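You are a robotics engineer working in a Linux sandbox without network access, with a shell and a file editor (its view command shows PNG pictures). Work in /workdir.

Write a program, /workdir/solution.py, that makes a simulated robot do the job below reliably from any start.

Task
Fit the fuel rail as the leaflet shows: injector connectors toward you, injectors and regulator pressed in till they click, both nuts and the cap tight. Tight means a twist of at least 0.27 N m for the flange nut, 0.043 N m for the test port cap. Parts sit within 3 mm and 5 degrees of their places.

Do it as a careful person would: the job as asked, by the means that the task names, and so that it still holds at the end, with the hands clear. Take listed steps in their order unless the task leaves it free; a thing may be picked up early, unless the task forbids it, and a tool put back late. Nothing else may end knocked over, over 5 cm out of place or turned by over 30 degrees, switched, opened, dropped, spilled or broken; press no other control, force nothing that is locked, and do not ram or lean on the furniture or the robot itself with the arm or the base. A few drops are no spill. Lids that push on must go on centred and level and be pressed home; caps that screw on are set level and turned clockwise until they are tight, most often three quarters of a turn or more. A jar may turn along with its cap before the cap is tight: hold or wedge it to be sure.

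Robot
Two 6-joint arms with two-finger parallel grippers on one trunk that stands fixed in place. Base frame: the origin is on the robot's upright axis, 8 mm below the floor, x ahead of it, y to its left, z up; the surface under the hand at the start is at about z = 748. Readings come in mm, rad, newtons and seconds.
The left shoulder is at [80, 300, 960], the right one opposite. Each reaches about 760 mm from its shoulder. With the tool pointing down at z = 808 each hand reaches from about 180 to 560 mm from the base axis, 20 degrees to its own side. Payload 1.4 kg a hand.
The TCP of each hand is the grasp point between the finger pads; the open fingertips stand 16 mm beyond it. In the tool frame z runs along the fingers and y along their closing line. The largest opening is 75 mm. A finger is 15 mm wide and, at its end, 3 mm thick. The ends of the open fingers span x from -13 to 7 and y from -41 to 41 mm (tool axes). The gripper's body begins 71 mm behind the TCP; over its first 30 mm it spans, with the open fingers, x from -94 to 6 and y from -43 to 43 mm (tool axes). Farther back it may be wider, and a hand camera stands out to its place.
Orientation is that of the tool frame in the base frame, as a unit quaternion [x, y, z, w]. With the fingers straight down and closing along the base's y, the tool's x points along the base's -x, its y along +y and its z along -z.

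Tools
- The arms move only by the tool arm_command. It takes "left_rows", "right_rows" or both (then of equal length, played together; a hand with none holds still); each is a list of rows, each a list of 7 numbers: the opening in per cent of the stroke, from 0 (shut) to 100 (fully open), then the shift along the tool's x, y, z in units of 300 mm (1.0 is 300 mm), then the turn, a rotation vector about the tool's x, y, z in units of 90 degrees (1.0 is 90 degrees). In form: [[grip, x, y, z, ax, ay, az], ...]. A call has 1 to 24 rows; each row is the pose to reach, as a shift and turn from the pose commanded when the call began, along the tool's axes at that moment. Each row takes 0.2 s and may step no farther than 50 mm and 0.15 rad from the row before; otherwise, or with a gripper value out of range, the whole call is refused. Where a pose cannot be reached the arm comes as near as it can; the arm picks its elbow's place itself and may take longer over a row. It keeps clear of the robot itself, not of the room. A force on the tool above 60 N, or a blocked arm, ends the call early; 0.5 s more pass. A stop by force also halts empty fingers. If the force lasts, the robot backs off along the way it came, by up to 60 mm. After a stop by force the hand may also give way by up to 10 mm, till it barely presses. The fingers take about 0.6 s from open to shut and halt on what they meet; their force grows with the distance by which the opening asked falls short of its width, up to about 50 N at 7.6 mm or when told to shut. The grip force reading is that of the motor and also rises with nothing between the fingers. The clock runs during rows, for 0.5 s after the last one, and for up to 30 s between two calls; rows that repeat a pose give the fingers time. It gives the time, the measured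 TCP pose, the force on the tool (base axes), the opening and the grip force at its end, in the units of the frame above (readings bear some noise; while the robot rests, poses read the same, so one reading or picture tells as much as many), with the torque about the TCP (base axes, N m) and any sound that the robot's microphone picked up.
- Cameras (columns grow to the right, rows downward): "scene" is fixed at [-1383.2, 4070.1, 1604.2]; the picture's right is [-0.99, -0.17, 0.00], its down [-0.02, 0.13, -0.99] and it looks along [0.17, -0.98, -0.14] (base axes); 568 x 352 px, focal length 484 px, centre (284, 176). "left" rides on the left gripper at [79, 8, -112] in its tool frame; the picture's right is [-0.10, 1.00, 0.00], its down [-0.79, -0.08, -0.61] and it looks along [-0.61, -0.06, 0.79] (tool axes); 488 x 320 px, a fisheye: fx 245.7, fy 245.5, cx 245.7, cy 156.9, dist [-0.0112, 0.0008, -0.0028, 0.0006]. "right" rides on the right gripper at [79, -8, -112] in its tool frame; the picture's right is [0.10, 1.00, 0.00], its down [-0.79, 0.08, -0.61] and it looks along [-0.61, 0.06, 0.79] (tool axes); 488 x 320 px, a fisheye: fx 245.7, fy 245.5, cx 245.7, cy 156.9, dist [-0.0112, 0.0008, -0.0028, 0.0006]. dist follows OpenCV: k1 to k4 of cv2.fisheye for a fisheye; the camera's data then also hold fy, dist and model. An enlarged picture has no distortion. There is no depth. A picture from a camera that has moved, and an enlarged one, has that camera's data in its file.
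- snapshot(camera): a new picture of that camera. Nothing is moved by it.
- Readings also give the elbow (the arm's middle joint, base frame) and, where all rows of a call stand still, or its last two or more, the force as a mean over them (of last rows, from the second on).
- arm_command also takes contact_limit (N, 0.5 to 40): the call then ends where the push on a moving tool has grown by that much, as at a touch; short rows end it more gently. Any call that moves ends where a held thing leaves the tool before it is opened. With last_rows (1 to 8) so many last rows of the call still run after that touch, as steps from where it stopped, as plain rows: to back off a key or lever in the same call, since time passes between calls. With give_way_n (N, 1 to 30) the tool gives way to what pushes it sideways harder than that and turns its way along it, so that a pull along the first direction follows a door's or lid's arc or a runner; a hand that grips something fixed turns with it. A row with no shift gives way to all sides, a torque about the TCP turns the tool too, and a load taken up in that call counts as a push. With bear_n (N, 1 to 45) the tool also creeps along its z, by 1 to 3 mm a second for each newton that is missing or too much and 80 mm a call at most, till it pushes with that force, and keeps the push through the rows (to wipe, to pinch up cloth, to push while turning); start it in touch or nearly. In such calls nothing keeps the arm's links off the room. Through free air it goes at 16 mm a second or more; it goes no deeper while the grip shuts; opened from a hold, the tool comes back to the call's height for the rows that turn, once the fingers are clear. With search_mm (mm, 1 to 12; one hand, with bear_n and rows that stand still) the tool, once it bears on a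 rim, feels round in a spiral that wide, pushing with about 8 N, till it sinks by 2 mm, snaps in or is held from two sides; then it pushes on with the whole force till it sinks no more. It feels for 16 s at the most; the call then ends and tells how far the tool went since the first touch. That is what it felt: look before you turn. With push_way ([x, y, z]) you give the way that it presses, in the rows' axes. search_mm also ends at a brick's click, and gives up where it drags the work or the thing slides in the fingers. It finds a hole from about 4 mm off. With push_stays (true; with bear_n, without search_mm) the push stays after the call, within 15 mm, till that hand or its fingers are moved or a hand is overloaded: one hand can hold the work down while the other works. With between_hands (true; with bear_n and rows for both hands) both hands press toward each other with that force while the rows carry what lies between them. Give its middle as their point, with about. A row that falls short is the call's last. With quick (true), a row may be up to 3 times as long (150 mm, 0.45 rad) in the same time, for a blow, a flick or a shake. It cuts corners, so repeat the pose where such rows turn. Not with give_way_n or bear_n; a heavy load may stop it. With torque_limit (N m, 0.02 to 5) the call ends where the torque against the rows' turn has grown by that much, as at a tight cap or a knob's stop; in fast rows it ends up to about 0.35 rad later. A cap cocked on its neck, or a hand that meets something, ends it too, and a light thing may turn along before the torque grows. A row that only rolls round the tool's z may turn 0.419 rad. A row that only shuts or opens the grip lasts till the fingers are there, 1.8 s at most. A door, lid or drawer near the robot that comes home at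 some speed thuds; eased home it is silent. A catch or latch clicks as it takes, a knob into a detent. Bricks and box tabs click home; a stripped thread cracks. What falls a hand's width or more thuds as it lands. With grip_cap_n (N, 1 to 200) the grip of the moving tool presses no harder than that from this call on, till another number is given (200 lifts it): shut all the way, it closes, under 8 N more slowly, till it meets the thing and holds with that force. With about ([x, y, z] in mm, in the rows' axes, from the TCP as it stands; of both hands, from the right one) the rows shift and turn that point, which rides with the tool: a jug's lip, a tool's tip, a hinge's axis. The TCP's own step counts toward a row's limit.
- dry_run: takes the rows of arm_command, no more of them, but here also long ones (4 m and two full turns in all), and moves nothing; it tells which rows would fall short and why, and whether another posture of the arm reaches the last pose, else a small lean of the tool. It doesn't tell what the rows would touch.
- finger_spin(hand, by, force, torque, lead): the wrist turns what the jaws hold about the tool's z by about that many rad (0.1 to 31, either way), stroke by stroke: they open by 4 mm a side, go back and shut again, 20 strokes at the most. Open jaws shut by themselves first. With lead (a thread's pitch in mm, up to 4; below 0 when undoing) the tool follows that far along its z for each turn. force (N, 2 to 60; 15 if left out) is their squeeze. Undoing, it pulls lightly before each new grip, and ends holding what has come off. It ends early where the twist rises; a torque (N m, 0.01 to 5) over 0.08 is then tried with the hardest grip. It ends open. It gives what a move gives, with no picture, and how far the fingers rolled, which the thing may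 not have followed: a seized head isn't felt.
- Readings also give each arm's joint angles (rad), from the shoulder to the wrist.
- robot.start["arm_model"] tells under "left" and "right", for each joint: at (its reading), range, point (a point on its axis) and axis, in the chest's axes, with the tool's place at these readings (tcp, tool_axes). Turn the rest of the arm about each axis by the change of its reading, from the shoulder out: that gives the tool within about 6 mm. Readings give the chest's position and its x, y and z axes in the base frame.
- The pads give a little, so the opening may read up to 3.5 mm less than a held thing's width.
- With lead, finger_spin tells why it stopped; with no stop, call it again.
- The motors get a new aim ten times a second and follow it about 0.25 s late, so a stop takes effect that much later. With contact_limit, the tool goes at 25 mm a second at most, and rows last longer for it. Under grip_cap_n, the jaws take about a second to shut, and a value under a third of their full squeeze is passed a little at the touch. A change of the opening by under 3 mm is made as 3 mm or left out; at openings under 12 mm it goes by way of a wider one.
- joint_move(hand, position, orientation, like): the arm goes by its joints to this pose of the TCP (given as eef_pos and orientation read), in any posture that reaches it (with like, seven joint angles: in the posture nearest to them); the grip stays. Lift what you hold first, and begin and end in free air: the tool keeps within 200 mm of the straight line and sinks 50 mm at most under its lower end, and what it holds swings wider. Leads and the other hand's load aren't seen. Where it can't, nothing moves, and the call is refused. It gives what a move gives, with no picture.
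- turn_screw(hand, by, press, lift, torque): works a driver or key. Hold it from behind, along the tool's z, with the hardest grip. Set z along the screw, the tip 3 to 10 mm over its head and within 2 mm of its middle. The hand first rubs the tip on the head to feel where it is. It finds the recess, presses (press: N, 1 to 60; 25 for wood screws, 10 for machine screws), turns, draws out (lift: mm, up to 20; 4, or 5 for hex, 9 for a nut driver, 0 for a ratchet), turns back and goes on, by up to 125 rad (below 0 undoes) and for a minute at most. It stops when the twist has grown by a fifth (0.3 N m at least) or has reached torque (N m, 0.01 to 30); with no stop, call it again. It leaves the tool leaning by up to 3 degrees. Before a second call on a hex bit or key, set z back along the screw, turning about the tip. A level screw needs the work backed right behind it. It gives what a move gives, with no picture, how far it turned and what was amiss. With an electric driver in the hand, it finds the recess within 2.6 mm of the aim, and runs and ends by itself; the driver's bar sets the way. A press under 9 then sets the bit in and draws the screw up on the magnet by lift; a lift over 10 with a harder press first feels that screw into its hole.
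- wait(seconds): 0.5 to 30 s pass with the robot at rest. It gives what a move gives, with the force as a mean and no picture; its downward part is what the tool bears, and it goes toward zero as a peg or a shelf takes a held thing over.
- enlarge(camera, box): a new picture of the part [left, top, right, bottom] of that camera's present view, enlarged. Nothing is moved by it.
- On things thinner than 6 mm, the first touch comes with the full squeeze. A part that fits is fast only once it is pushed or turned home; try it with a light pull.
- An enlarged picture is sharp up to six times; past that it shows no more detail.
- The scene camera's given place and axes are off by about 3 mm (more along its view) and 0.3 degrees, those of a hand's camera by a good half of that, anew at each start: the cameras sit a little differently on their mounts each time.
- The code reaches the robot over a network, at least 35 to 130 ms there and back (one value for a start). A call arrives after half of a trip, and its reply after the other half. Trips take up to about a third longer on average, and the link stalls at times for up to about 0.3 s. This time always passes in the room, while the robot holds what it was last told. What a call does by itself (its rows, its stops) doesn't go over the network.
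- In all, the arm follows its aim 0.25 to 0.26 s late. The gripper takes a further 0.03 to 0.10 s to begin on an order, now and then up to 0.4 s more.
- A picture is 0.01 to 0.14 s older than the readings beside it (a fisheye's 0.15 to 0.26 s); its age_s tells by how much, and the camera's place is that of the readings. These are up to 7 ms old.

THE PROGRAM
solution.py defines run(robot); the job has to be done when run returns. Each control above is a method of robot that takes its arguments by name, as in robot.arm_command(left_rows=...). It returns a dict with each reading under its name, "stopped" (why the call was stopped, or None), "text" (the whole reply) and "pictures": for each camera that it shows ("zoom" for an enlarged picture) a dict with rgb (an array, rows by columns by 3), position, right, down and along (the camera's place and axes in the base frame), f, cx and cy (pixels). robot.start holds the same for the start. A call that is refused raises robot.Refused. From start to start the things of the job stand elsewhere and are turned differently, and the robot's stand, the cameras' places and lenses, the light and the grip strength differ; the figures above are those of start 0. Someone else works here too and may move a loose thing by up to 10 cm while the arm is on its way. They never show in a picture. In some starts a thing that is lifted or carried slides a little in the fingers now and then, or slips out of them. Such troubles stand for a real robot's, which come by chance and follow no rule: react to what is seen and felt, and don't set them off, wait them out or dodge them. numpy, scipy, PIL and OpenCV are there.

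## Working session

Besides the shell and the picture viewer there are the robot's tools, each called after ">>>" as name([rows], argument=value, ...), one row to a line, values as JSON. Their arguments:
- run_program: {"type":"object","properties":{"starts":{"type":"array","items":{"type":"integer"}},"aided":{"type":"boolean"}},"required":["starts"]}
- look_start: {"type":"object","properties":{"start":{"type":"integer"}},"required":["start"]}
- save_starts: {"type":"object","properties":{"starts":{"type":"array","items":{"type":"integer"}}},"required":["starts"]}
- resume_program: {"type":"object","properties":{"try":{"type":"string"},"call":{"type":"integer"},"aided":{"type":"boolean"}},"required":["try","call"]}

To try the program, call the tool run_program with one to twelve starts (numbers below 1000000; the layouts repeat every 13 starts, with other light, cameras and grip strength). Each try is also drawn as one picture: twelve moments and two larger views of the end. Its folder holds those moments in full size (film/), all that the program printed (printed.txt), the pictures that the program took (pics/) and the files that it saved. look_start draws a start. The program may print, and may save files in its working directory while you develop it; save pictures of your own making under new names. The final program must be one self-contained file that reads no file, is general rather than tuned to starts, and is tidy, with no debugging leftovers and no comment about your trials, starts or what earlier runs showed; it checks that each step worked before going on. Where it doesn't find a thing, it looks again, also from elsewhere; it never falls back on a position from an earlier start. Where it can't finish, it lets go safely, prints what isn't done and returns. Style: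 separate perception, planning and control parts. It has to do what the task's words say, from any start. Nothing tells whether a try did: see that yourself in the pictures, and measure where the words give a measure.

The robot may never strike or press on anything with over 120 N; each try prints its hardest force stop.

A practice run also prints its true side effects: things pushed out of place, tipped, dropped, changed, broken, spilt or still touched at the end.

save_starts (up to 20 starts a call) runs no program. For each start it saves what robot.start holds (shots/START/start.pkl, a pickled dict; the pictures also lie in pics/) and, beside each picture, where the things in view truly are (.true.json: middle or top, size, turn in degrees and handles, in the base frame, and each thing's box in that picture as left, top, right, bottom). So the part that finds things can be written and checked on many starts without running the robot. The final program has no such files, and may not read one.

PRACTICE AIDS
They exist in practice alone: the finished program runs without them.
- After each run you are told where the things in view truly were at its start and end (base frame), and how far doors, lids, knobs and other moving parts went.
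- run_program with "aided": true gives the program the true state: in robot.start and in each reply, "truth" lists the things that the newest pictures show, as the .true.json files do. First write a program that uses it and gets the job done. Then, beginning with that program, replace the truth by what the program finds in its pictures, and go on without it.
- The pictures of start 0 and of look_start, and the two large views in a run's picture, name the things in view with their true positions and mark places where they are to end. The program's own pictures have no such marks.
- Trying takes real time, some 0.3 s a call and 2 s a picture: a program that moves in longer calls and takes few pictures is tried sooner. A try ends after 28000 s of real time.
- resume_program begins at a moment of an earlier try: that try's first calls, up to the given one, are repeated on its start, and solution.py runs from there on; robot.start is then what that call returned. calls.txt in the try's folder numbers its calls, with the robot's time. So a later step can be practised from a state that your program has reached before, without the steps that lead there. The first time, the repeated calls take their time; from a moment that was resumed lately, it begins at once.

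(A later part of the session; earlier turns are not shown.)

```bash
cd /workdir && sed -n 158,180p src/b_shape.py; cat src/d_vision.py src/e_calibration.py
```

```text
    def distance(self, points, horizon):
        """Signed distance from points to the bulk; horizon stands for all that is farther."""
        nearest = np.full(len(points), float(horizon))
        rows = np.flatnonzero((np.abs(points - self.middle) < self.size / 2 + horizon).all(axis=1))
        if not len(rows):
            return nearest
        points, gaps = points[rows], nearest[rows]
        near = ((self.bounds[0] < points.max(axis=0) + horizon)
                & (self.bounds[1] > points.min(axis=0) - horizon)).all(axis=1)
        for box in self.boxes[near[:len(self.boxes)]]:
            x, y, z = (np.abs((points - box[:3]) @ box[6:].reshape(3, 3)) - box[3:6]).T
            outside = np.sqrt(np.maximum(x, 0) ** 2 + np.maximum(y, 0) ** 2 + np.maximum(z, 0) ** 2)
            gaps = np.minimum(gaps, outside + np.minimum(np.maximum(np.maximum(x, y), z), 0))
        for rod in self.rods[near[len(self.boxes):]]:
            offset = points - rod[:3]
            along = offset @ rod[3:6]
            out = np.sqrt(np.maximum(np.einsum('ij,ij->i', offset, offset) - along ** 2, 0)) - rod[6]
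            end = np.abs(along) - rod[7]
            outside = np.sqrt(np.maximum(out, 0) ** 2 + np.maximum(end, 0) ** 2)
            gaps = np.minimum(gaps, outside + np.minimum(np.maximum(out, end), 0))
        nearest[rows] = gaps
        return nearest


# =============================================================================
# Perception
# =============================================================================

class Picture:
    """One picture with its lens, and the pose at which its camera is believed to be."""

    def __init__(self, data, camera, hand):
        self.rgb = data['rgb']
        self.focal = np.array([data['f'], data.get('fy', data['f'])])
        self.centre = np.array([data['cx'], data['cy']]) - 0.5
        self.bend = np.array(data['dist']) if 'dist' in data else None
        self.size = np.array(self.rgb.shape[1::-1])
        self.camera = camera
        self.hand = hand
        self._smooth, self._fields = {}, {}

    @property
    def eye(self):
        return place_of(self.camera)

    def repose(self, camera):
        """Moves the picture, and the hand in it, to a better known pose."""
        if self.hand:
            self.hand = self.hand.at(camera @ inverse(self.camera) @ self.hand.frame)
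        self.camera = camera

    def _bent(self, angle):
        return angle * np.polyval([*self.bend[::-1], 1], angle ** 2)

    def project(self, points):
        local = (np.asarray(points, float) - self.eye) @ axes_of(self.camera)
        if self.bend is None:
            return self.centre + self.focal * local[..., :2] / np.maximum(local[..., 2:], 1e-3)
        out = np.maximum(length(local[..., :2]), 1e-9)
        angle = np.minimum(np.arctan2(out, local[..., 2]), 1.6)
        return self.centre + self.focal * local[..., :2] * (self._bent(angle) / out)[..., None]

    def rays(self, pixels):
        flat = (np.asarray(pixels, float) - self.centre) / self.focal
        if self.bend is not None:
            bent = np.maximum(length(flat), 1e-9)
            angle = bent
            for _ in range(3):
                angle = angle + bent - self._bent(angle)
            flat = flat * (np.tan(np.minimum(angle, 1.5)) / bent)[..., None]
        local = np.concatenate([flat, np.ones(flat.shape[:-1] + (1,))], axis=-1)
        return unit(local) @ axes_of(self.camera).T

    def inside(self, pixels, border=2):
        within = np.all((pixels >= border) & (pixels <= self.size - 1 - border), axis=-1)
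        if self.bend is not None:
            within &= length((pixels - self.centre) / self.focal) < 1.02
        return within

    def smooth(self, blur):
        """The picture blurred, on a scale on which steps count alike in light and shade."""
        if blur not in self._smooth:
            self._smooth[blur] = np.log(cv2.GaussianBlur(self.rgb.astype(np.float32), (0, 0), blur) + 25)
        return self._smooth[blur]

    def edge_field(self, blur):
        """Sharp edges spread over blur pixels, as the first two harmonics of their direction."""
        if blur not in self._fields:
            image = self.smooth(0.7)
            dx, dy = (cv2.Sobel(image, cv2.CV_32F, *order) / 8 for order in ((1, 0), (0, 1)))
            tensor = dot(dx, dx) - dot(dy, dy) + 2j * dot(dx, dy)
            slope = np.sqrt(np.abs(tensor)).astype(np.float32)
            crest = np.maximum(slope - cv2.GaussianBlur(slope, (0, 0), 2), 0)
            strength = crest ** 2 / (crest ** 2 + 0.012 ** 2) * self.unhidden
            phase = tensor / (np.abs(tensor) + 1e-12)
            field = np.dstack([part(phase ** k) * strength for k in (1, 2) for part in (np.real, np.imag)])
            field = cv2.GaussianBlur(field.astype(np.float32), (0, 0), blur) * (0.5 + blur)
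            self._fields[blur] = field / np.maximum(1, length(field) / 1.4)[..., None]
        return self._fields[blur]

    @cached_property
    def unhidden(self):
        """1 for pixels that show neither the hand nor the rim of the lens, else 0."""
        columns, rows = (np.arange(1.5, size, 4) for size in self.size)
        pixels = np.stack(np.meshgrid(columns, rows), axis=-1).reshape(-1, 2)
        free = self.inside(pixels, 0) & np.isinf(self.hand.first_hit(self.eye, self.rays(pixels)))
        free = cv2.erode(free.reshape(len(rows), -1).astype(np.uint8), np.ones((2, 2)))
        return cv2.resize(free, tuple(self.size), interpolation=cv2.INTER_NEAREST)

    def sample(self, image, pixels):
        flat = np.ascontiguousarray(pixels.reshape(pixels.shape[0], -1, 2), np.float32)
        values = cv2.remap(image, flat, None, cv2.INTER_LINEAR, borderMode=cv2.BORDER_REPLICATE)
        return values.reshape(pixels.shape[:-1] + image.shape[2:])

    def sees(self, points, others=(), slack=0.8):
        """Which points lie in the picture and are hidden neither by the hand nor by others."""
        seen = self.inside(self.project(points))
        for thing in filter(None, (self.hand, *others)):
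            rows = np.flatnonzero(seen)
            offset = points[rows] - self.eye
            seen[rows] = thing.first_hit(self.eye, unit(offset)) > length(offset) - slack
        return seen


class EdgeTrace:
    """The visible edge samples of a thing in one picture, and the picture's edges across them."""

    CONTRAST = 0.035

    def __init__(self, picture, thing, others, pitch):
        """pitch: the wanted distance between samples, in pixels."""
        points, tangents, probes, valid = thing.shape.edge_points(thing.local(picture.eye))
        points, tangents = thing.point(points), tangents @ axes_of(thing.frame).T
        pixels = picture.project(points)
        along = (picture.project(points + 0.01 * tangents) - pixels) * 100
        run = np.cumsum(np.minimum(length(along) * thing.shape.edges[:, 9] * thing.scale / pitch, 1))
        rows = np.flatnonzero(valid & (np.diff(np.floor(run), prepend=0) > 0) & picture.inside(pixels))
        rows = rows[picture.sees(thing.point(probes[rows]), (thing, *others))]
        self.picture, self.rows = picture, rows
        self.points, self.pixels, self.along = points[rows], pixels[rows], unit(along[rows])
        self.normals = self.along[:, ::-1] * [1, -1]
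        pull = np.stack([dot(picture.project(self.points + 0.01 * axis) - self.pixels, self.normals)
                         for axis in (X, Y, Z)], axis=-1) * 100
        self.jacobian = np.hstack([pull, np.cross(self.points - thing.place, pull)])

    def strengths(self, reach, stride=1):
        """Edge strength from 0 to 1 at offsets -reach to reach (in strides) across each sample."""
        if not len(self.rows):
            return np.zeros((0, 2 * reach + 1))
        across = np.arange(-reach - 1, reach + 2)[:, None, None] * self.normals[:, None, None]
        aside = np.array([-1.5, 0, 1.5])[:, None] * self.along[:, None, None]
        grid = self.pixels[:, None, None] + stride * (across + aside)
        colours = self.picture.sample(self.picture.smooth(0.7 * stride), grid)
        middle = colours.mean(axis=2)
        slope = length(middle[:, 2:] - middle[:, :-2]) / 2
        skew = length(colours[:, 1:-1, 2] - colours[:, 1:-1, 0]) / 3
        slope = slope * slope ** 2 / (slope ** 2 + 2 * skew ** 2 + 1e-9)
        return slope / (slope + self.CONTRAST) * self.picture.inside(grid[:, 1:-1, 1])

    def shift_scores(self, shifts, stride):
        """The summed edge strength under the samples for each of some small shifts of the thing."""
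        index = np.rint(shifts @ self.jacobian[:, :3].T / stride).astype(int)
        reach = np.abs(index).max(initial=0)
        return self.strengths(reach, stride)[np.arange(len(self.rows)), index + reach].sum(axis=1)

    def peaks(self, reach, stride=1, keep=4):
        """Offsets in pixels and strengths of the strongest edges across each sample."""
        strength = self.strengths(reach + 1, stride)
        before, middle, after = strength[:, :-2], strength[:, 1:-1], strength[:, 2:]
        top = np.where((middle >= before) & (middle > after), middle, 0)
        fraction = 0.5 * (after - before) / np.maximum(2 * middle - before - after, 1e-9)
        best = np.argsort(-top, axis=1)[:, :keep]
        offsets = best - reach + np.clip(np.take_along_axis(fraction, best, 1), -0.5, 0.5)
        return offsets * stride, np.take_along_axis(top, best, 1)


class Fit:
    """The outcome of matching a thing's edges to pictures."""

    def __init__(self, thing, information, match, count):
        self.thing, self.information, self.match, self.count = thing, information, match, count


def fit_edges(thing, pictures, doubt, others=(), blurs=(4, 2, 1, 1), expected=None):
    """Moves a thing until its edges lie on those of the pictures.

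    doubt is the covariance of its pose about expected (by default where it starts);
    blurs are the match tolerances in pixels, from coarse to fine.
    """
    expected = thing.frame if expected is None else expected
    stiffness = np.linalg.inv(doubt)
    information, match, count = np.zeros((6, 6)), 0.0, 0
    for blur in blurs:
        stride = max(1, int(round(blur / 2.5)))
        traces = [EdgeTrace(picture, thing, others, 3 + blur / 2) for picture in pictures]
        jacobian = np.vstack([trace.jacobian for trace in traces])
        count = len(jacobian)
        if count < 8:
            return Fit(thing, np.zeros((6, 6)), 0.0, count)
        found = [trace.peaks(int(np.ceil(3 * blur / stride)), stride) for trace in traces]
        offsets, strengths = (np.vstack(part) for part in zip(*found))
        strayed, step = difference(thing.frame, expected), np.zeros(6)
        for sigma in blur * np.array([1.2, 1, 1, 0.8, 0.8, 0.7]):
            misses = offsets - (jacobian @ step)[:, None]
            votes = strengths ** 2 * np.exp(-0.5 * (misses / sigma) ** 2)
            votes /= votes.sum(axis=1, keepdims=True) + 0.08
            weight = votes.sum(axis=1) / (2 * sigma) ** 2
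            pull = (votes * offsets).sum(axis=1) / (2 * sigma) ** 2
            information = jacobian.T @ (jacobian * weight[:, None])
            step = np.linalg.solve(information + stiffness, jacobian.T @ pull - stiffness @ strayed)
        match = float(votes.sum(axis=1).mean())
        thing = thing.at(nudged(thing.frame, step))
    return Fit(thing, information, match, count)


def slide_onto_edges(thing, picture, span, others=(), keep=1):
    """The thing shifted square to the line of sight, by up to span, to where its edges match best."""
    sight = unit(thing.place - picture.eye)
    plane = np.stack([square_to(sight), np.cross(sight, square_to(sight))])
    per_mm = picture.focal[0] / length(thing.place - picture.eye)
    stride = max(1, int(np.ceil(span * per_mm / 24)))
    trace = EdgeTrace(picture, thing, others, 3 + 2 * stride)
    if len(trace.rows) < 8:
        return [thing]
    steps = int(np.ceil(span * per_mm / stride))
    grid = np.stack(np.meshgrid(*[np.arange(-steps, steps + 1)] * 2), axis=-1) * stride / per_mm @ plane
    score = trace.shift_scores(grid.reshape(-1, 3), stride).reshape(grid.shape[:2]).astype(np.float32)
    tops = np.argwhere(score >= cv2.dilate(score, np.ones((3, 3))))
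    tops = tops[np.argsort(-score[tuple(tops.T)])[:keep]]
    return [thing.at(shifted(thing.frame, grid[row, column])) for row, column in tops]


def sweep(thing, pictures, places, blur, tile=110.0, samples=60):
    """How well the thing's edges match the pictures when it is shifted to each of many places.

    blur is the match tolerance in mm.  The score is near 0 for a chance match and at most 1.
    """
    total, weight = np.zeros(len(places)), np.zeros(len(places))
    cells, members = np.unique(np.floor(places[:, :2] / tile), axis=0, return_inverse=True)
    for cell in range(len(cells)):
        rows = np.flatnonzero(members.ravel() == cell)
        sample = thing.at(pose(places[rows].mean(axis=0), axes_of(thing.frame)))
        for picture in pictures:
            if not picture.inside(picture.project(sample.middle), -0.3 * picture.size.min()):
                continue
            points, tangents, probes, valid = thing.shape.edge_points(sample.local(picture.eye))
            chosen = np.flatnonzero(valid)[::max(1, len(points) // (3 * samples))]
            sight = sample.point(probes[chosen]) - picture.eye
            chosen = chosen[sample.first_hit(picture.eye, unit(sight)) > length(sight) - 0.8]
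            points, tangents = sample.point(points[chosen]), tangents[chosen] @ axes_of(sample.frame).T
            run = picture.project(points + 0.1 * tangents) - picture.project(points)
            shares, phase = length(run) / length(run).sum(), -np.exp(2j * heading(run))
            pattern = np.stack([0.6 * phase.real, 0.6 * phase.imag,
                                0.4 * (phase ** 2).real, 0.4 * (phase ** 2).imag], axis=-1) * shares[:, None]
            per_mm = picture.focal[0] / length(sample.middle - picture.eye)
            field = picture.edge_field(float(np.clip(np.round(blur * per_mm), 1, 12)))
            pixels = picture.project(points + (places[rows] - sample.place)[:, None])
            shown = picture.inside(pixels) * picture.sample(picture.unhidden, pixels)
            total[rows] += np.einsum('npk,pk,np->n', picture.sample(field, pixels), pattern, shown)
            weight[rows] += shown @ shares
    return total / (weight + 0.3)


def summits(places, scores, apart, count):
    """Indices of the best places that lie some way apart."""
    chosen, scores = [], scores.copy()
    while len(chosen) < count and scores.max() > 0:
        chosen.append(int(scores.argmax()))
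        scores[length(places - places[chosen[-1]]) < apart] = 0
    return chosen


def level_grid(low, high, step, z):
    x, y = np.meshgrid(*[np.arange(a, b + 1e-6, step) for a, b in zip(low, high)])
    return np.column_stack([x.ravel(), y.ravel(), np.full(x.size, float(z))])
class ArmModel:
    """Where one arm's fingers and camera truly are for given joint readings.

    Its errors are six joint offsets, a shift of the base and a small step of the tool.
    The readings are about right in position at the posture in which the arm starts.
    """

    PRIOR = np.r_[[1.6 * DEG] * 6, [6.0] * 3, [2.0] * 3, [0.2 * DEG] * 3]
    JOINT_NOISE = np.array([0.05, 0.06, 0.06, 0.07, 0.09, 0.09]) * DEG

    def __init__(self, kinematics, start, mount):
        self.kinematics, self.start, self.mount = kinematics, start, mount
        self.set_errors(np.zeros(len(self.PRIOR)))

    def set_errors(self, errors):
        self.errors, self.offsets = errors, errors[:6]
        read, true = (place_of(self.kinematics.forward(self.start + offsets)) for offsets in (0, self.offsets))
        self.shift = errors[6:9] + read - true
        self.flange = nudged(np.eye(4), errors[9:])

    def tool(self, q):
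        return shifted(self.kinematics.forward(q + self.offsets), self.shift) @ self.flange

    def camera(self, q):
        return self.tool(q) @ self.mount

    def solve(self, tool):
        """The joint readings at true tool poses, and their margin to the arm's limits."""
        q, margin = self.kinematics.solve(shifted(tool @ inverse(self.flange), -self.shift))
        q = q - self.offsets
        limits = self.kinematics.LIMITS
        room = np.minimum(q - limits[:, 0], limits[:, 1] - q).min(axis=-1)
        return q, np.minimum(margin, room)

    def doubt(self, q, point):
        """Covariance of the pose of a thing at point, seen from the hand, due to the joints' play."""
        jacobian = self.kinematics.jacobian(q + self.offsets)
        at_tool = jacobian @ np.diag(self.JOINT_NOISE ** 2) @ jacobian.T + spread(0.3, 0.03)
        return spread_at(at_tool, point - place_of(self.tool(q)))


def fit_mount(model, q, views):
    """Corrects where the camera sits on the hand, from (picture, opening) pairs of the fingers."""
    seen = model.tool(q)
    for picture, _ in views:
        picture.hand = None
    for step, count, stride in ((0.55, 13, 3), (0.3, 10, 1), (0.2, 8, 1), (0.08, 5, 1)):
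        ticks = step * np.arange(-count, count + 1)
        shifts = np.stack(np.meshgrid(ticks, ticks, ticks), axis=-1).reshape(-1, 3)
        traces = [EdgeTrace(picture, Thing('fingers', finger_edges(opening), seen), (), 6 * stride)
                  for picture, opening in views]
        scores = sum(trace.shift_scores(shifts, stride) for trace in traces) / sum(len(t.rows) for t in traces)
        seen = shifted(seen, shifts[scores.argmax()])
    dbg('mount', scores.max())  #dev
    if scores.max() > 0.55:
        model.mount = inverse(seen) @ model.camera(q)
    return scores.max() > 0.55


def find_manifold(picture):
    """Searches the whole table for the manifold; None if it isn't in the picture."""
    places, starts = level_grid((380, -350), (700, 220), 7, 740), []
    for scale in (0.88, 0.99):
        for yaw in np.arange(-24, 25, 4) * DEG:
            guess = make('manifold', pose(axes=rot(2, yaw)), scale)
            scores = sweep(guess, [picture], places, 6, tile=200, samples=120)
            starts += [(scores[i], guess.at(shifted(guess.frame, places[i])))
                       for i in summits(places, scores, 25, 2)]
    starts.sort(key=lambda start: -start[0])
    fits = [fit_edges(start, [picture], spread(20, 4), blurs=(4, 3, 2, 1.5, 1, 0.7)) for _, start in starts[:8]]
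    best = max(fits, key=lambda fit: fit.match * min(1, fit.count / 400))
    return best if best.match > 0.5 and best.count > 400 else None


class Calibration:
    """Finds both arms' errors, and the manifold's pose and size, from sightings of the manifold."""

    def __init__(self, models):
        self.models, self.sightings, self.manifold = models, [], None

    def count(self, side):
        return sum(sighting[0] == side for sighting in self.sightings)

    def sight(self, side, q, pictures):
        """Matches the manifold to the pictures of one stance, the widest first."""
        model, count = self.models[side], self.count(side)
        if count == 0:
            found = find_manifold(pictures[0])
            starts, doubt = ([found.thing] if found else []), spread(10, 2)
        else:
            looseness = max(1 / count ** 1.5, 0.1)
            doubt = spread_at(spread(15 * looseness, 2.5 * looseness), self.manifold.place - pictures[0].eye)
            starts = [self.manifold] + slide_onto_edges(self.manifold, pictures[0], 45 * looseness, keep=2)
            rough = [fit_edges(start, pictures[:1], doubt, blurs=(3, 2, 1.5, 1, 0.7), expected=self.manifold.frame)
                     for start in starts]
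            starts = [max(rough, key=lambda fit: fit.match).thing]
        for start in starts:
            fit = fit_edges(start, pictures, 4 * doubt, blurs=(2, 1.5, 1, 1))
            if fit.match > 0.42 and fit.count > 300:
                covariance = 4 * np.linalg.inv(fit.information) + model.doubt(q, fit.thing.place)
                axes = np.kron(np.eye(2), axes_of(pictures[0].camera))
                weight = np.linalg.cholesky(np.linalg.inv(axes.T @ covariance @ axes)).T
                seen = inverse(pictures[0].camera) @ fit.thing.frame
                self.sightings.append((side, q, pose(place_of(seen) / fit.thing.scale, axes_of(seen)), weight))
                self.manifold = self.manifold or fit.thing
                self._adjust()
                return True
        return False

    def _apply(self, unknowns):
        for index, model in enumerate(self.models.values()):
            model.set_errors(unknowns[5 + 15 * index:20 + 15 * index] * model.PRIOR)
        self.manifold = make('manifold', pose(unknowns[:3], rot(2, unknowns[3] * DEG)), unknowns[4] / 100)

    def _misses(self, unknowns):
        self._apply(unknowns)
        misses = [unknowns[5:], [(unknowns[2] - 740) / 15, (unknowns[4] - 94) / 8]]
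        for side, model in self.models.items():
            if self.count(side):
                _, q, seen, weight = map(np.array, zip(*[s for s in self.sightings if s[0] == side]))
                expected = inverse(model.camera(q)) @ self.manifold.frame
                miss = turned(weight, difference(pose(place_of(seen) * self.manifold.scale, axes_of(seen)), expected))
                misses.append((miss / (1 + dot(miss, miss)[:, None] / 40) ** 0.25).ravel())
        return np.concatenate(misses)

    def _adjust(self):
        manifold = self.manifold
        start = np.r_[manifold.place, heading(axis_of(manifold.frame, 0)) / DEG, 100 * manifold.scale,
                      np.concatenate([model.errors / model.PRIOR for model in self.models.values()])]
        self._apply(least_squares(self._misses, start, method='lm', max_nfev=600).x)
```

```bash
cd /workdir && cat src/g_planning.py src/h_control.py src/i_survey.py
```

```text
# =============================================================================
# Planning
# =============================================================================

JOINT_REACH = np.array([450.0, 450.0, 350.0, 240.0, 170.0, 90.0])    # mm of travel that a rad stands for
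JOINT_MARGIN = 0.06


class World:
    """What is known to be on the table."""

    def __init__(self):
        self.things, self.manifold = [], None

    @property
    def table(self):
        return self.manifold.place[2]

    @property
    def scale(self):
        return self.manifold.scale

    def of_kind(self, *kinds):
        return [thing for thing in self.things if thing.kind in kinds]

    def without(self, *left_out):
        return [self.manifold] + [thing for thing in self.things if not any(thing is other for other in left_out)]

    def clearance(self, balls, things, horizon=25.0):
        """The least gap between each set of balls (..., n, 4) and the table or the things."""
        flat = balls.reshape(-1, 4)
        gaps = flat[:, 2] - self.table
        reach = horizon + flat[:, 3].max(initial=0)
        for thing in things:
            offset = flat[:, :3] - thing.middle
            rows = np.flatnonzero(np.einsum('ij,ij->i', offset, offset) < (length(thing.size) / 2 + reach) ** 2)
            if len(rows):
                gaps[rows] = np.minimum(gaps[rows], thing.distance(flat[rows, :3], reach))
        return np.minimum((gaps - flat[:, 3]).reshape(balls.shape[:-1]).min(axis=-1), horizon)


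def placed(frames, balls):
    """Balls given in a frame, for each of some poses of that frame."""
    centres = balls[..., :3] @ transposed(axes_of(frames)) + place_of(frames)[..., None, :]
    return np.concatenate([centres, np.broadcast_to(balls[..., 3:], centres.shape[:-1] + (1,))], axis=-1)


def arm_balls(model, q, tool_balls):
    """The bulk of the forearm and wrist, and of balls that ride with the tool."""
    joints = model.kinematics.chain(q + model.offsets)[1] + model.shift
    elbow, knuckle, centre = (joints[..., k, None, :] for k in (2, 3, 4))
    links = np.concatenate([elbow + np.linspace(0.4, 1, 4)[:, None] * (knuckle - elbow), centre], axis=-2)
    links = np.concatenate([links, np.full(links.shape[:-1] + (1,), 48.0)], axis=-1)
    return np.concatenate([links, placed(model.tool(q), tool_balls)], axis=-2)


def travel_length(a, b):
    return length((b - a) * JOINT_REACH)


class Router:
    """Finds free ways for one arm with the balls that ride with its tool."""

    def __init__(self, world, model, things, tool_balls):
        self.world, self.model, self.things, self.tool_balls = world, model, things, tool_balls

    def gaps(self, q):
        gaps = self.world.clearance(arm_balls(self.model, q, self.tool_balls), self.things)
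        return np.where(place_of(self.model.tool(q))[..., 0] > 190, gaps, -1.0)

    def _free(self, a, b, ends):
        """The wanted gap shrinks toward the ends of the way to the gaps that these have."""
        q = np.linspace(a, b, int(travel_length(a, b) / 9) + 2)
        wanted = np.min([np.minimum(gap - 1 + 0.12 * travel_length(end, q), 16) for end, gap in ends], axis=0)
        return all((self.gaps(q[rows]) >= wanted[rows]).all() for rows in (slice(None, None, 5), slice(None)))

    def route(self, start, goal):
        """Joint readings to pass from start to goal; None if no way is found."""
        ends = [(q, float(self.gaps(q))) for q in (start, goal)]
        if self._free(start, goal, ends):
            return [goal]
        exits = [self._exits(q, ends) for q in (start, goal)]
        ways = [[a, b] for a in exits[0] for b in exits[1]]
        ways += [[a, self._raised((a + b) / 2, lift), b] for a, b in ways[:12] for lift in (60, 130)]
        ways += [[a, self._hub((a + b) / 2), b] for a in exits[0] for b in exits[1]]
        ways = [way for way in ways if all(q is not None for q in way)]
        ways.sort(key=lambda way: sum(map(travel_length, [start] + way, way + [goal])))
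        for way in ways[:250]:
            if all(self._free(a, b, ends) for a, b in zip(way, way[1:])):
                return way + [goal]
        return None

    def _exits(self, q, ends):
        """The posture itself, and postures in freer air to which it has a straight way."""
        tool = self.model.tool(q)
        inward = unit((self.model.kinematics.base - place_of(tool)) * [1, 1, 0])
        ways = [Z, -axis_of(tool), unit(Z + inward), unit(Z - axis_of(tool)), inward]
        options, margin = self.model.solve(shifted(tool, np.array([d * way for d in (35, 80, 150) for way in ways])))
        return [q] + [option for option in options[margin > 0.03] if self._free(q, option, ends)]

    def _raised(self, q, lift):
        raised, margin = self.model.solve(shifted(self.model.tool(q), lift * Z))
        return raised if margin > 0.03 else None

    @staticmethod
    def _hub(q):
        """A drawn-in, high posture facing the same way."""
        return np.array([q[0], 0.1, -0.15, 1.05, q[4] / 2, q[5]])


def camera_poses(target, distances, aims):
    """Camera poses all round a target that put it at the given angles above the picture's middle."""
    grid = np.meshgrid(np.arange(0, 360, 22.5) * DEG, np.array([25, 38, 50, 62, 74, 86]) * DEG, distances,
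                       np.arange(0, 360, 22.5) * DEG, aims, indexing='ij')
    azimuth, elevation, distance, roll, aim = (values.ravel() for values in grid)
    axes = rot(2, azimuth) @ rot(1, np.pi / 2 + elevation) @ rot(2, roll)
    return pose(target - distance[:, None] * axes[..., 2], axes @ rot(0, -aim))


def plan_view(router, start, points, distances, earlier=(), steepness=0.0):
    """Joint readings from which the camera sees most of the points, unlike the earlier camera poses.

    Returns them with their merit, or None.
    """
    model, target = router.model, points.mean(axis=0)
    cameras = camera_poses(target, distances, (0.2, 0.36))
    q, margin = model.solve(cameras @ inverse(model.mount))
    rows = np.flatnonzero((margin > 2 * JOINT_MARGIN) & (np.abs(q[:, 0]) < 1.3))
    if not len(rows):
        return None
    cameras, q = cameras[rows], q[rows]
    eyes, members = np.unique(np.round(place_of(cameras)), axis=0, return_inverse=True)
    seen = np.ones((len(eyes), len(points)), bool)
    for eye, row in zip(eyes, seen):
        for thing in router.things:
            if length(np.cross(thing.middle - eye, unit(target - eye))) < length(thing.size) / 2 + 60:
                row &= thing.first_hit(eye, unit(points - eye)) > length(points - eye) - 1
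    local = (points - place_of(cameras)[:, None]) @ axes_of(cameras)
    sideways, upward = np.arctan2(local[..., 0], local[..., 2]), -np.arctan2(local[..., 1], local[..., 2])
    framed = (np.abs(sideways) < 0.85) & (upward < 0.6) & ((upward > 0.05) | (np.abs(sideways) < 0.2) & (upward > -0.2))
    shown = (seen[members.ravel()] & framed).mean(axis=1)
    sight = unit(target - place_of(cameras))
    merit = 2 * shown - travel_length(start, q) / 2500 - length(target - place_of(cameras)) / 900
    merit = merit - steepness * sight[:, 2]
    if len(earlier):
        earlier = np.array(earlier)
        parallax = angle_between(sight[:, None], target - place_of(earlier)).min(axis=1)
        twist = angle_between(axis_of(cameras, 0)[:, None], axis_of(earlier, 0)).min(axis=1)
        merit = merit + 1.5 * np.minimum(parallax, 0.7) + 0.3 * np.minimum(twist, 0.7)
    order = np.argsort(-merit)
    order = order[shown[order] > 0.25]
    for chunk in np.array_split(order, len(order) // 60 + 1):
        free = chunk[router.gaps(q[chunk]) > 18] if len(chunk) else chunk
        if len(free):
            return q[free[0]], merit[free[0]]
    return None
# =============================================================================
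# Control
# =============================================================================

class Setback(Exception):
    """A step didn't work; the job looks again and tries once more."""


def eased(total):
    """Progress from 0 to 1 after each row, for a way of total full-speed rows."""
    count = 1
    while True:
        rows = np.arange(count)
        speeds = np.minimum(np.minimum(0.45 * (rows + 1), 0.1 * 2.0 ** np.minimum(rows[::-1], 5)), 1)
        if speeds.sum() >= total:
            return np.cumsum(speeds) / speeds.sum()
        count += 1


class Arm:
    """Moves one arm to true poses in spite of its soft joints and their friction.

    Each joint trails its command by a dead band, on the side given by its last motion;
    the command leads by as much.  What is left over near the work is taken up by a trim.
    """

    DEAD_BAND = np.array([0.05, 0.24, 0.24, 0.55, 0.53, 0.53]) * DEG
    REVERSAL = 0.12 * DEG
    STIFFNESS = np.array([320.0, 320.0, 320.0, 40.0, 40.0, 40.0]) * 1000    # N mm per rad
    READING_NOISE = np.r_[[0.0005] * 6, [0.15] * 3, [0.0008] * 3]

    def __init__(self, robot, side):
        self.robot, self.side, self.kinematics = robot, side, Kinematics(side)
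        self.lens = robot.start['pictures'][side]
        self._read(robot.start)
        camera = pose(self.lens['position'], rotation(rotation_vector(
            np.column_stack([self.lens[axis] for axis in ('right', 'down', 'along')]))))
        self.model = ArmModel(self.kinematics, self.q, inverse(self.kinematics.forward(self.q)) @ camera)
        self.asked = FULL_OPENING
        self._restart()

    def _restart(self):
        self.intended, self.command = self.q, self.kinematics.forward(self.q)
        self.way, self.preload, self.trim = np.zeros(6), np.zeros(6), np.zeros(3)

    def _read(self, reply):
        side, sign = self.side, self.kinematics.sign
        angles = reply[side + '_joint angles']
        q = np.array([-sign * angles[0], angles[1], angles[3] - np.pi / 2, angles[4],
                      sign * (angles[5] - np.pi / 2), -sign * angles[6]])
        read = pose(reply[side + '_eef_pos'], Rotation.from_quat(reply[side + '_orientation']).as_matrix())
        system = np.vstack([np.eye(6), self.kinematics.jacobian(q)]) / self.READING_NOISE[:, None]
        misses = np.r_[np.zeros(6), difference(read, self.kinematics.forward(q))] / self.READING_NOISE
        self.q = q + np.linalg.lstsq(system, misses, rcond=None)[0]
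        self.width, self.text = reply[side + '_width'], reply['text']
        self.force = np.array(reply.get(side + '_mean force', reply[side + '_force']))
        self.torque = np.array(reply[side + '_wrist_torque'])

    @property
    def tool(self):
        return self.model.tool(self.q)

    @property
    def intended_tool(self):
        return self.model.tool(self.intended)

    def shortfall(self, point=ORIGIN):
        """From where a point of the tool is to where it was meant to be."""
        return carry(self.intended_tool, point) - carry(self.tool, point)

    def play(self, path, openings=None, preloads=0.0, **options):
        """Runs through rows of joint readings, with the fingers' openings and the joints' preloads."""
        openings = np.broadcast_to(self.asked if openings is None else openings, len(path))
        commands = []
        for q, self.preload in zip(path, np.broadcast_to(preloads, np.shape(path))):
            self.way, self.intended = np.clip(self.way + (q - self.intended) / self.REVERSAL, -1, 1), q
            commands.append(shifted(self.kinematics.forward(q + self.way * self.DEAD_BAND + self.preload), self.trim))
        heard = ''
        for first in range(0, len(path), 24):
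            chunk = np.array(commands[first:first + 24])
            steps = inverse(self.command) @ chunk
            rows = np.column_stack([100 * openings[first:first + 24] / FULL_OPENING, place_of(steps) / 300,
                                    rotation_vector(axes_of(steps)) / (np.pi / 2)])
            reply = self.robot.arm_command(**{self.side + '_rows': rows.tolist()}, **options)
            self._read(reply)
            self.command, self.asked, heard = chunk[-1], openings[first + len(chunk) - 1], heard + self.text
            if reply['stopped'] or 'out of reach' in self.text:
                self._restart()
                raise Setback(f'the {self.side} arm was stopped: {reply["stopped"] or "out of reach"}')
        self.text = heard

    def _paced(self, path, pace):
        """Rows along a finely sampled path, of at most pace mm or its equal in turning."""
        steps = difference(*(self.kinematics.forward(part) for part in (path[1:], path[:-1])))
        cost = np.maximum(length(steps[:, :3]), 340 * length(steps[:, 3:])) / pace
        progress = np.r_[0, np.cumsum(cost + 1e-9)]
        marks = eased(progress[-1]) * progress[-1]
        return np.column_stack([np.interp(marks, progress, joint) for joint in path.T])

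    def travel(self, route, opening=None, pace=33.0):
        """Goes by the joints through free air, and learns where the robot takes its command to be."""
        legs = [self._paced(np.linspace(a, b, 30), pace) for a, b in zip([self.intended, *route], route)]
        self.trim = np.zeros(3)
        self.play(np.vstack(legs + [route[-1]]), opening)
        self.intended = (self.intended + self.q) / 2
        self.command = self.kinematics.forward(self.intended + self.way * self.DEAD_BAND)

    def rows(self, tools, pace):
        path, margin = self.model.solve(tools)
        if margin[1:].min() < 0.012:
            raise Setback(f'the {self.side} arm cannot reach there')
        return self._paced(path, pace)

    def line(self, goal, pace=8.0, point=ORIGIN):
        """Rows that take a point of the tool on a straight line to where it is at the goal pose."""
        start = self.intended_tool @ pose(point)
        steps = np.linspace(0, 1, 16)[:, None] * difference(goal @ pose(point), start)
        return self.rows(nudged(start, steps) @ pose(-point), pace)

    def glide(self, goal, opening=None, pace=8.0, point=ORIGIN, trimming=0.0):
        """Goes on a straight line, making up for the given share of the present shortfall."""
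        rows = self.line(goal, pace, point)
        self.trim = self.trim + trimming * np.clip(self.shortfall(point), -4, 4)
        self.play(np.vstack([rows, rows[-1]]), opening)

    def grip(self, opening, **options):
        self.play([self.intended] * 3, opening, self.preload, **options)

    def blank_picture(self, data):
        return Picture(data, self.model.camera(self.q), Thing('hand', hand_shape(round(self.width)), self.tool))

    def look(self, points=None, margin=6.0):
        """A picture of all that the camera sees, or one enlarged on the points with a margin in mm."""
        if points is None:
            return self.blank_picture(self.robot.snapshot(camera=self.side)['pictures'][self.side])
        view = self.blank_picture(self.lens)
        pixels = np.clip(view.project(points), 0, view.size)
        low, high = pixels.min(axis=0), pixels.max(axis=0)
        half = (high - low) / 2 + margin * view.focal / length(points - view.eye).min()
        half = np.minimum(np.maximum(half.max(), 38), view.size / 2)
        middle = np.clip((low + high) / 2, half, view.size - half)
        box = [int(round(value)) for value in (*(middle - half), *(middle + half))]
        return self.blank_picture(self.robot.enlarge(camera=self.side, box=box)['pictures']['zoom'])
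# =============================================================================
# The job
# =============================================================================

LANDMARKS = np.array([(0, y, BOSS_TOP + 1) for y in BOSS_Y] + [(STUD_X, y, STUD_TOP + 1) for y in STUD_Y]
                     + [(x, y, 58.5) for x in (-32, 100) for y in (-170, 0, 170)]
                     + [(-64, y, 7) for y in (-200, 0, 200)])


class Station:
    """The two arms and what they know of the table: moves them about and makes them look."""

    def __init__(self, robot):
        self.arms = {side: Arm(robot, side) for side in ('left', 'right')}
        self.world = World()
        self.calibration = Calibration({side: arm.model for side, arm in self.arms.items()})
        self.album, self.active = [], None

    @staticmethod
    def parking(arm):
        return np.array([0.45 * arm.kinematics.sign, 0.0, 0.0, 1.35, 0, 0])

    def router(self, arm):
        return Router(self.world, arm.model, self.world.without(), hand_balls(arm.asked))

    def park(self):
        if self.active:
            self.go(self.active, self.parking(self.active))
            self.active = None

    def go(self, arm, q):
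        if arm is not self.active:
            self.park()
        self.active = arm
        route = self.router(arm).route(arm.intended, q)
        if route is None:
            raise Setback(f'the {arm.side} arm finds no way')
        arm.travel(route)

    def gauge_camera(self, arm):
        views = []
        for opening in (14, 40, FULL_OPENING):
            arm.grip(opening)
            tips = carry(arm.tool, [(x, y * (opening / 2 + 14), z) for x, z in ((6, -35), (-25, 0), (6, 16))
                                    for y in (-1, 1)])
            views.append((arm.look(tips), arm.width))
        match = fit_mount(arm.model, arm.q, views)
        note('mount', views=views, match=match, mount=arm.model.mount, side=arm.side, q=arm.q)  #dev
        return match

    def sight_manifold(self, arm):
        pictures = [arm.look()]
        self.album.append((arm, arm.q, pictures[0]))
        if self.calibration.count(arm.side):
            pictures.append(arm.look(self.world.manifold.point(LANDMARKS), 15))
        found = self.calibration.sight(arm.side, arm.q, pictures)
        self.world.manifold = self.calibration.manifold
        dbg('sight', arm.side, found, arm.model.errors[:6] / DEG, arm.model.errors[6:12])  #dev
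        note('sight', side=arm.side, q=arm.q, way=arm.way, lag=arm.kinematics.solve(arm.command)[0] - arm.q, pictures=pictures, found=found, sighting=self.calibration.sightings[-1:])  #dev
        return found

    def calibrate(self, arm):
        sign = arm.kinematics.sign
        for q in ([-0.6, 0.35, -0.37, 1.4, 0, -0.3], [-0.8, 0.45, -0.5, 1.4, 0, -0.35], [-0.3, 0.25, -0.2, 1.35, 0, -0.2]):
            arm.travel([np.array(q) * [sign, 1, 1, 1, sign, sign]])
            if self.gauge_camera(arm) and self.sight_manifold(arm):
                break
        else:
            raise Setback('the manifold is not to be seen')
        self.world.things = [make('unknown', self.world.manifold.frame, 1.0)]
        cameras = [arm.model.camera(arm.q)]
        for _ in range(12):
            if self.calibration.count(arm.side) >= 8:
                break
            q, _ = plan_view(self.router(arm), arm.q, self.world.manifold.point(LANDMARKS), (270, 340, 420), cameras)
            self.go(arm, q)
            cameras.append(arm.model.camera(arm.q))
            self.sight_manifold(arm)
        self.park()

    def pictures(self):
        for arm, q, picture in self.album:
            picture.repose(arm.model.camera(q))
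        return [picture for _, _, picture in self.album]

    def unseen(self, points, pictures, within=470.0):
        """The points that none of the pictures shows from near enough."""
        things = [thing for thing in self.world.without() if thing.kind != 'unknown']
        for picture in pictures:
            points = points[~(picture.sees(points, things) & (length(points - picture.eye) < within))]
        return points

    def view(self, points, distances, earlier=(), steepness=0.0):
        """Takes the better placed arm to where its camera sees the points, and returns that arm."""
        options = []
        for arm in self.arms.values():
            found = plan_view(self.router(arm), arm.intended, points, distances, earlier, steepness)
            if found:
                options.append((found[1] + 0.4 * (arm is self.active), arm, found[0]))
        if not options:
            raise Setback('there is no view of that place')
        _, arm, q = max(options, key=lambda option: option[0])
        self.go(arm, q)
        return arm

    def sweep_table(self):
        """Pictures of one unseen patch of the table after the other, the nearest to the manifold first."""
        manifold = self.world.manifold
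        points = level_grid((235, -640), (820, 640), 25, self.world.table + 16)
        reach = np.min([length(points - arm.kinematics.base) for arm in self.arms.values()], axis=0)
        points = points[(reach < 800) & (manifold.distance(points) > 9) & (manifold.local(points)[:, 0] < 230)]
        points = self.unseen(points, self.pictures())
        while len(points):
            crowd = (length(points[:, None] - points) < 130).sum(axis=1)
            seed = points[np.argmax(crowd - length(points - manifold.middle) / 25)]
            patch = length(points - seed) < 130
            try:
                arm = self.view(points[patch][::patch.sum() // 20 + 1], (260, 330, 400), steepness=0.5)
                self.album.append((arm, arm.q, arm.look()))
                yield self.album[-1][2]
            except Setback:
                pass
            left = self.unseen(points, self.pictures()[-1:])
            dbg('patch', seed, patch.sum(), len(points), len(left))  #dev
            points = left if len(left) < len(points) - 2 else points[~patch]
```

```bash
cd /workdir && cat dev/build.py dev/wrap.py dev/vt.py dev/fake.py dev/x1.py dev/plot.py; cat runs/020_start0/dbg.txt | head -60; ls runs/020_start0
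```

```text
"""build.py [final] [exp=dev/x.py] [state=RUN:CALL]"""
import sys,glob,re,base64,zlib
a=dict((x.split('=')+[1])[:2] for x in sys.argv[1:])
parts=[open(f).read().strip('\n') for f in sorted(glob.glob('/workdir/src/[a-z]_*.py'))]
s='\n\n\n'.join(parts)+'\n'
if 'final' in a:
    s=''.join(l for l in s.splitlines(True) if not l.rstrip().endswith('#dev'))
else:
    if 'def run(' not in s: s+='def run(robot): pass\n'
    s+=open('/workdir/dev/wrap.py').read()
    if 'exp' in a: s+=open(a['exp']).read()
    if 'state' in a:
        r,c=a['state'].split(':'); b=open(glob.glob(f'/workdir/runs/{r}*/state_{c}.pkl')[0],'rb').read()
        s+=f'\nSTATE=({c},{base64.b64encode(zlib.compress(b))!r})\n'
compile(s,'solution.py','exec'); open('/workdir/solution.py','w').write(s); print(len(s.splitlines()),'lines')


# ---- development wrapper ----
import pickle, io, time, traceback, base64, zlib
np.set_printoptions(precision=2, suppress=True, linewidth=170)
U6 = np.array([1, 1, 1, 57.3, 57.3, 57.3])
_print = print
LOG, NOTES, CALLS = [], [], [0]
def dbg(*a):
    with open('dbg.txt', 'a') as f: _print(f'[{CALLS[0]}]', *a, file=f)
def print(*a):
    dbg(*a); _print(*a)
def _slim(r):
    o = {k: v for k, v in r.items() if k not in ('pictures',)}
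    if r.get('pictures'): o['pictures'] = {k: {a: b for a, b in v.items() if a != 'rgb'} for k, v in r['pictures'].items()}
    return o
class Recorder:
    def __init__(s, robot):
        s.robot, s.start, s.Refused, s.truth = robot, robot.start, robot.Refused, robot.start.get('truth')
        LOG.append(dict(call=CALLS[0], name='start', reply=_slim(robot.start)))
    def __getattr__(s, name):
        def call(**kw):
            t = time.time()
            r = getattr(s.robot, name)(**kw)
            CALLS[0] += 1
            if r.get('truth'): s.truth = r['truth']
            for v in r.get('pictures', {}).values(): v['call'] = CALLS[0]
            LOG.append(dict(call=CALLS[0], name=name, kw=kw, reply=_slim(r), wall=time.time() - t))
            x = [l for l in r['text'].split('\n') if l and not re.match(r'(t:|left_|right_|chest|left joints|right joints)', l)]
            if name not in ('snapshot', 'enlarge') and (x or r.get('stopped')): dbg('TEXT', r.get('stopped'), x)
            return r
        return call
class _P(pickle.Pickler):
    def persistent_id(s, o):
        if isinstance(o, Recorder) or type(o).__name__ == 'Recorder': return 'robot'
        if isinstance(o, type) and globals().get(o.__name__) is o: return 'c:' + o.__name__
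        if isinstance(o, Shape):
            for k, v in SHAPES.items():
                if v is o: return 's:' + k
        if isinstance(o, np.ndarray) and o.dtype == np.uint8 and o.size > 20000: return 'z:%d,%d' % o.shape[:2]
class _U(pickle.Unpickler):
    robot = None
    def persistent_load(s, k):
        if k == 'robot': return s.robot
        if k[0] == 'z': return np.zeros((*map(int, k[2:].split(',')), 3), np.uint8)
        return globals()[k[2:]] if k[0] == 'c' else SHAPES[k[2:]]
def dumps(o):
    b = io.BytesIO(); _P(b).dump(o); return b.getvalue()
def loads(b, robot=None):
    u = _U(io.BytesIO(b)); u.robot = robot; return u.load()
def note(tag, **kw):
    NOTES.append(dumps(dict(tag=tag, call=CALLS[0], **kw)))
def checkpoint(job, label=''):
    open(f'state_{CALLS[0]}.pkl', 'wb').write(dumps(job)); dbg('CHECKPOINT', CALLS[0], label, 'cpu %.0f' % time.process_time())
_pic_init = Picture.__init__
def _pic(s, data, camera, hand):
    _pic_init(s, data, camera, hand); s.call = data.get('call')
Picture.__init__ = _pic
Picture.__getstate__ = lambda s: {k: ({} if k in ('_smooth', '_fields') else v) for k, v in s.__dict__.items() if k != 'unhidden'}
STATE = None
_run = run
def run(robot):
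    t = time.time()
    if STATE: CALLS[0] = STATE[0]
    rec = Recorder(robot)
    try:
        if 'experiment' in globals(): experiment(rec, loads(zlib.decompress(base64.b64decode(STATE[1])), rec) if STATE else None)
        elif STATE: loads(zlib.decompress(base64.b64decode(STATE[1])), rec).run()
        else: _run(rec)
    except Exception:
        dbg(traceback.format_exc()[-2500:]); _print('CRASH', traceback.format_exc().splitlines()[-1][:150])
    dbg('wall %.0f cpu %.0f calls wall %.0f' % (time.time() - t, time.process_time(), sum(e.get('wall', 0) for e in LOG)))
    pickle.dump((LOG, NOTES), open('log.pkl', 'wb'))
import pickle,glob,sys,os,time
for f in sorted(glob.glob('/workdir/src/[a-z]_*.py')): exec(compile(open(f).read(),f,'exec'))
exec(open('/workdir/dev/mounts.py').read())
np.set_printoptions(precision=2,suppress=True,linewidth=170)
def loadlog(n): return pickle.load(open(glob.glob(f'/workdir/runs/{n}*/log.pkl')[0],'rb'))
def sheet(ims,cols,sc=1,labels=None,name='a',flip=False):
    out=[]
    for k,im in enumerate(ims):
        im=im[...,::-1] if im.ndim==3 else np.dstack([im]*3)
        if flip: im=im[::-1,::-1]
        im=cv2.resize(np.ascontiguousarray(im),None,fx=sc,fy=sc,interpolation=cv2.INTER_AREA if sc<1 else cv2.INTER_CUBIC)
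        if labels is not None: cv2.putText(im,str(labels[k]),(3,14),0,.5,(0,255,255),1)
        out.append(im)
    H=max(i.shape[0] for i in out); W=max(i.shape[1] for i in out); rows=-(-len(out)//cols); M=np.zeros((rows*H,cols*W,3),np.uint8)
    for k,i in enumerate(out): M[k//cols*H:k//cols*H+i.shape[0],k%cols*W:k%cols*W+i.shape[1]]=i
    cv2.imwrite(f'/workdir/pics/{name}.png',M)
def readcam(d): return pose(d['position'],Rotation.from_matrix(np.stack([d['right'],d['down'],d['along']],1)).as_matrix())
def readtool(st,side): return pose(st[side+'_eef_pos'],Rotation.from_quat(st[side+'_orientation']).as_matrix())
def overlay(pic,things,others=(),sc=1.5,pitch=5,handmask=False):
    im=cv2.resize(pic.rgb,None,fx=sc,fy=sc,interpolation=cv2.INTER_CUBIC)
    for t in things:
        tr=EdgeTrace(pic,t,[o for o in (*things,*others) if o is not t],pitch)
        for u,v in tr.pixels: cv2.circle(im,(int(((u+.5)*sc-.5)*16),int(((v+.5)*sc-.5)*16)),12,(255,0,0),-1,cv2.LINE_AA,4)
    if handmask:
        g=np.stack(np.meshgrid(np.arange(im.shape[1]),np.arange(im.shape[0])),-1).reshape(-1,2)
        m=np.isfinite(pic.hand.first_hit(pic.eye,pic.rays((g+.5)/sc-.5))).reshape(im.shape[:2]).astype(np.uint8)
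        im[m!=cv2.erode(m,np.ones((2,2)))]=(0,255,0)
    return im

def run(robot): pass
_p0=print
exec(open('/workdir/dev/wrap.py').read())
print=_p0
def dbg(*a): print(*a)
def checkpoint(*a): pass
class Run:
    def __init__(s,n):
        s.dir=glob.glob(f'/workdir/runs/{n}*')[0]; s.log,N=pickle.load(open(s.dir+'/log.pkl','rb')); s.notes=[loads(b) for b in N]; s.by={e['call']:e for e in s.log}
    def rgb(s,call):
        F=sorted(glob.glob(s.dir+'/pics/*.png'),key=lambda f:int(os.path.basename(f).split('_')[0])); C=[e['call'] for e in s.log if e['name'] in('snapshot','enlarge')]
        return cv2.imread(F[C.index(call)-len(C)])[...,::-1].copy()
    def fill(s,p):
        if getattr(p,'call',None) is not None: p.rgb=s.rgb(p.call)
        return p
    def tagged(s,tag): return [n for n in s.notes if n['tag']==tag]
    def state(s,c=None):
        C=sorted(int(re.findall(r'state_(\d+)',f)[0]) for f in glob.glob(s.dir+'/state_*'))
        return loads(open(f'{s.dir}/state_{C[-1] if c is None else c}.pkl','rb').read())
    def truth(s,upto=10**9):
        T=[]
        for e in s.log:
            if e['call']>upto: break
            for t in e['reply'].get('truth') or []:
                T=[u for u in T if not(u['name']==t['name'] and length(np.subtract(u['centre'],t['centre']))<8)]+[t]
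        return T
class Fake:
    """kinematic stand-in: perfect tracking, black pictures"""
    Refused=RuntimeError
    def __init__(s,arms):
        s.cmd={k:a.command for k,a in arms.items()}; s.width={k:a.width for k,a in arms.items()}; s.lens={k:a.lens for k,a in arms.items()}; s.rows=0; s.calls=0
        for a in arms.values(): a.robot=s; a.DEAD_BAND=np.zeros(6)
    def reply(s):
        r=dict(stopped=None,text='')
        for k,T in s.cmd.items():
            kin=Kinematics(k); q=kin.solve(T)[0]; sg=kin.sign
            r.update({k+'_eef_pos':place_of(T),k+'_orientation':Rotation.from_matrix(axes_of(T)).as_quat(),k+'_width':s.width[k],k+'_force':np.zeros(3),k+'_wrist_torque':np.zeros(3),k+'_joint angles':[-sg*q[0],q[1],0,q[2]+np.pi/2,q[3],sg*q[4]+np.pi/2,-sg*q[5]]})
        return r
    def arm_command(s,**kw):
        for k in s.cmd:
            if k+'_rows' in kw:
                r=np.array(kw[k+'_rows']); P=s.cmd[k]@pose(r[:,1:4]*300,rotation(r[:,4:]*np.pi/2)); d=difference(P,np.concatenate([[s.cmd[k]],P[:-1]]))
                assert length(d[:,:3]).max()<50 and length(d[:,3:]).max()<.15,d
                s.cmd[k]=P[-1]; s.width[k]=r[-1,0]*.75; s.rows+=len(r); s.calls+=1
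        return s.reply()
    def snapshot(s,camera): return dict(pictures={camera:s.lens[camera]})
    def enlarge(s,camera,box): return dict(pictures={'zoom':s.lens[camera]})

def experiment(robot, job):
    S = Station(robot)
    for arm in S.arms.values(): arm.travel([S.parking(arm)])
    for arm in S.arms.values():
        S.calibrate(arm); checkpoint(S, 'calibrated ' + arm.side)
    M = S.world.manifold; dbg('manifold', M.place, M.scale)
    for k, p in enumerate(S.sweep_table()):
        if k > 11: break
    checkpoint(S, 'end')
def plots(series,cols=3,w=520,h=300,name='a'):
    ims=[]; C=[(200,0,0),(0,140,0),(0,0,220),(200,120,0),(150,0,150),(0,150,150),(0,0,0)]
    for title,lines in series:
        im=np.full((h,w,3),255,np.uint8); xs=np.concatenate([l[0] for l in lines]); ys=np.concatenate([l[1] for l in lines])
        x0,x1,y0,y1=xs.min(),xs.max()+1e-9,ys.min(),ys.max()+1e-9
        f=lambda x,y:(int(45+(x-x0)/(x1-x0)*(w-55)),int(h-20-(y-y0)/(y1-y0)*(h-40)))
        for y in np.linspace(y0,y1,5): cv2.line(im,f(x0,y),f(x1,y),(225,)*3); cv2.putText(im,'%.2f'%y,(0,f(0,y)[1]),0,.35,(0,0,0))
        for x in np.linspace(x0,x1,5): cv2.putText(im,'%.1f'%x,(f(x,0)[0]-15,h-5),0,.35,(0,0,0))
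        for c,l in zip(C*5,lines):
            p=[f(*a) for a in zip(l[0],l[1])]
            if len(l)<3: cv2.polylines(im,[np.array(p)],False,c,1,cv2.LINE_AA)
            for a in p: cv2.circle(im,a,2,c,-1)
        cv2.putText(im,title,(50,12),0,.45,(0,0,0)); ims.append(im)
    sheet(ims,cols,name=name)
[9] mount 0.7377271
[10] sight left True [-0.   -0.13 -0.09 -0.1   1.25  0.24] [ 0.   -0.   -1.02  0.02  0.01  0.11]
[13] sight left True [ 0.    0.47 -0.14 -0.53  0.77  1.96] [-0.    0.   -1.26 -0.14 -0.69 -0.12]
[16] sight left True [ 0.    0.19  0.29 -0.31  0.72  2.58] [ 0.    0.   -1.37 -0.1  -0.12 -0.46]
[19] sight left True [ 0.    0.49  0.05 -0.34  0.74  2.63] [ 0.    0.   -1.42 -0.33  0.18 -0.49]
[23] sight left True [ 0.    0.67 -0.36  0.    0.66  2.7 ] [ 0.   -0.   -1.51 -0.07 -0.32 -1.36]
[27] sight left True [ 0.    0.75  0.15 -0.57  0.66  2.7 ] [ 0.    0.   -1.47 -0.09 -0.38 -2.19]
[31] sight left True [ 0.    0.51  0.19 -0.39  0.66  2.83] [ 0.    0.   -1.59 -0.63 -0.1  -2.66]
[34] sight left True [ 0.    0.34  0.35 -0.43  0.67  2.92] [ 0.    0.   -1.67 -0.83 -0.12 -2.6 ]
[35] CHECKPOINT 35 calibrated left cpu 7
[42] mount 0.75183624
[43] sight right True [-0.42  0.64  0.99  1.12 -1.13  0.46] [-0.34 -1.98 -0.64  0.11 -0.2   0.05]
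[46] sight right True [ 0.29  0.93  1.24  1.43 -0.93  1.58] [-0.69 -0.83  0.56 -0.98 -0.82 -0.12]
[50] sight right True [-0.06 -0.47  1.39  2.52 -0.88  1.33] [-0.2   0.83 -0.85 -0.27 -0.4  -1.61]
[54] sight right True [-0.01 -0.17  0.67  2.89 -0.9   1.4 ] [-0.08  0.23 -0.71 -1.01 -0.39 -1.3 ]
[58] sight right True [-0.01  0.    0.47  2.91 -0.88  1.42] [-0.07 -0.19 -0.39 -0.88 -0.16 -0.63]
[62] sight right True [ 0.    0.03  0.48  2.89 -0.89  1.41] [-0.09 -0.23 -0.4  -0.9  -0.16 -0.73]
[65] sight right True [ 0.04 -0.02  0.73  2.72 -0.89  1.45] [-0.15 -0.11 -0.35 -0.88 -0.29 -0.83]
[69] sight right True [ 0.03 -0.11  0.79  2.75 -0.89  1.45] [-0.13  0.11 -0.65 -0.86 -0.17 -1.28]
[70] CHECKPOINT 70 calibrated right cpu 14
[70] manifold [526.52 -52.24 750.88] 0.9979658562087543
[73] patch [560.   460.   766.88] 89 543 372
[77] patch [ 635.   -515.    766.88] 87 372 170
[80] patch [335.   510.   766.88] 71 170 84
[83] patch [710.   260.   766.88] 32 84 50
[86] patch [ 735.   -390.    766.88] 10 50 39
[88] patch [ 760.   -165.    766.88] 3 39 36
[91] patch [ 260.   -540.    766.88] 15 36 19
[93] patch [260.   -15.   766.88] 3 19 16
[96] patch [510.   635.   766.88] 12 16 4
[98] patch [460.   410.   766.88] 3 4 1
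[102] patch [ 535.   -490.    766.88] 1 1 0
[102] CHECKPOINT 102 end cpu 15
[102] wall 149 cpu 15 calls wall 135
calls.txt
dbg.txt
film
film.png
log.pkl
pics
printed.txt
solution.py
state_102.pkl
state_35.pkl
state_70.pkl
```

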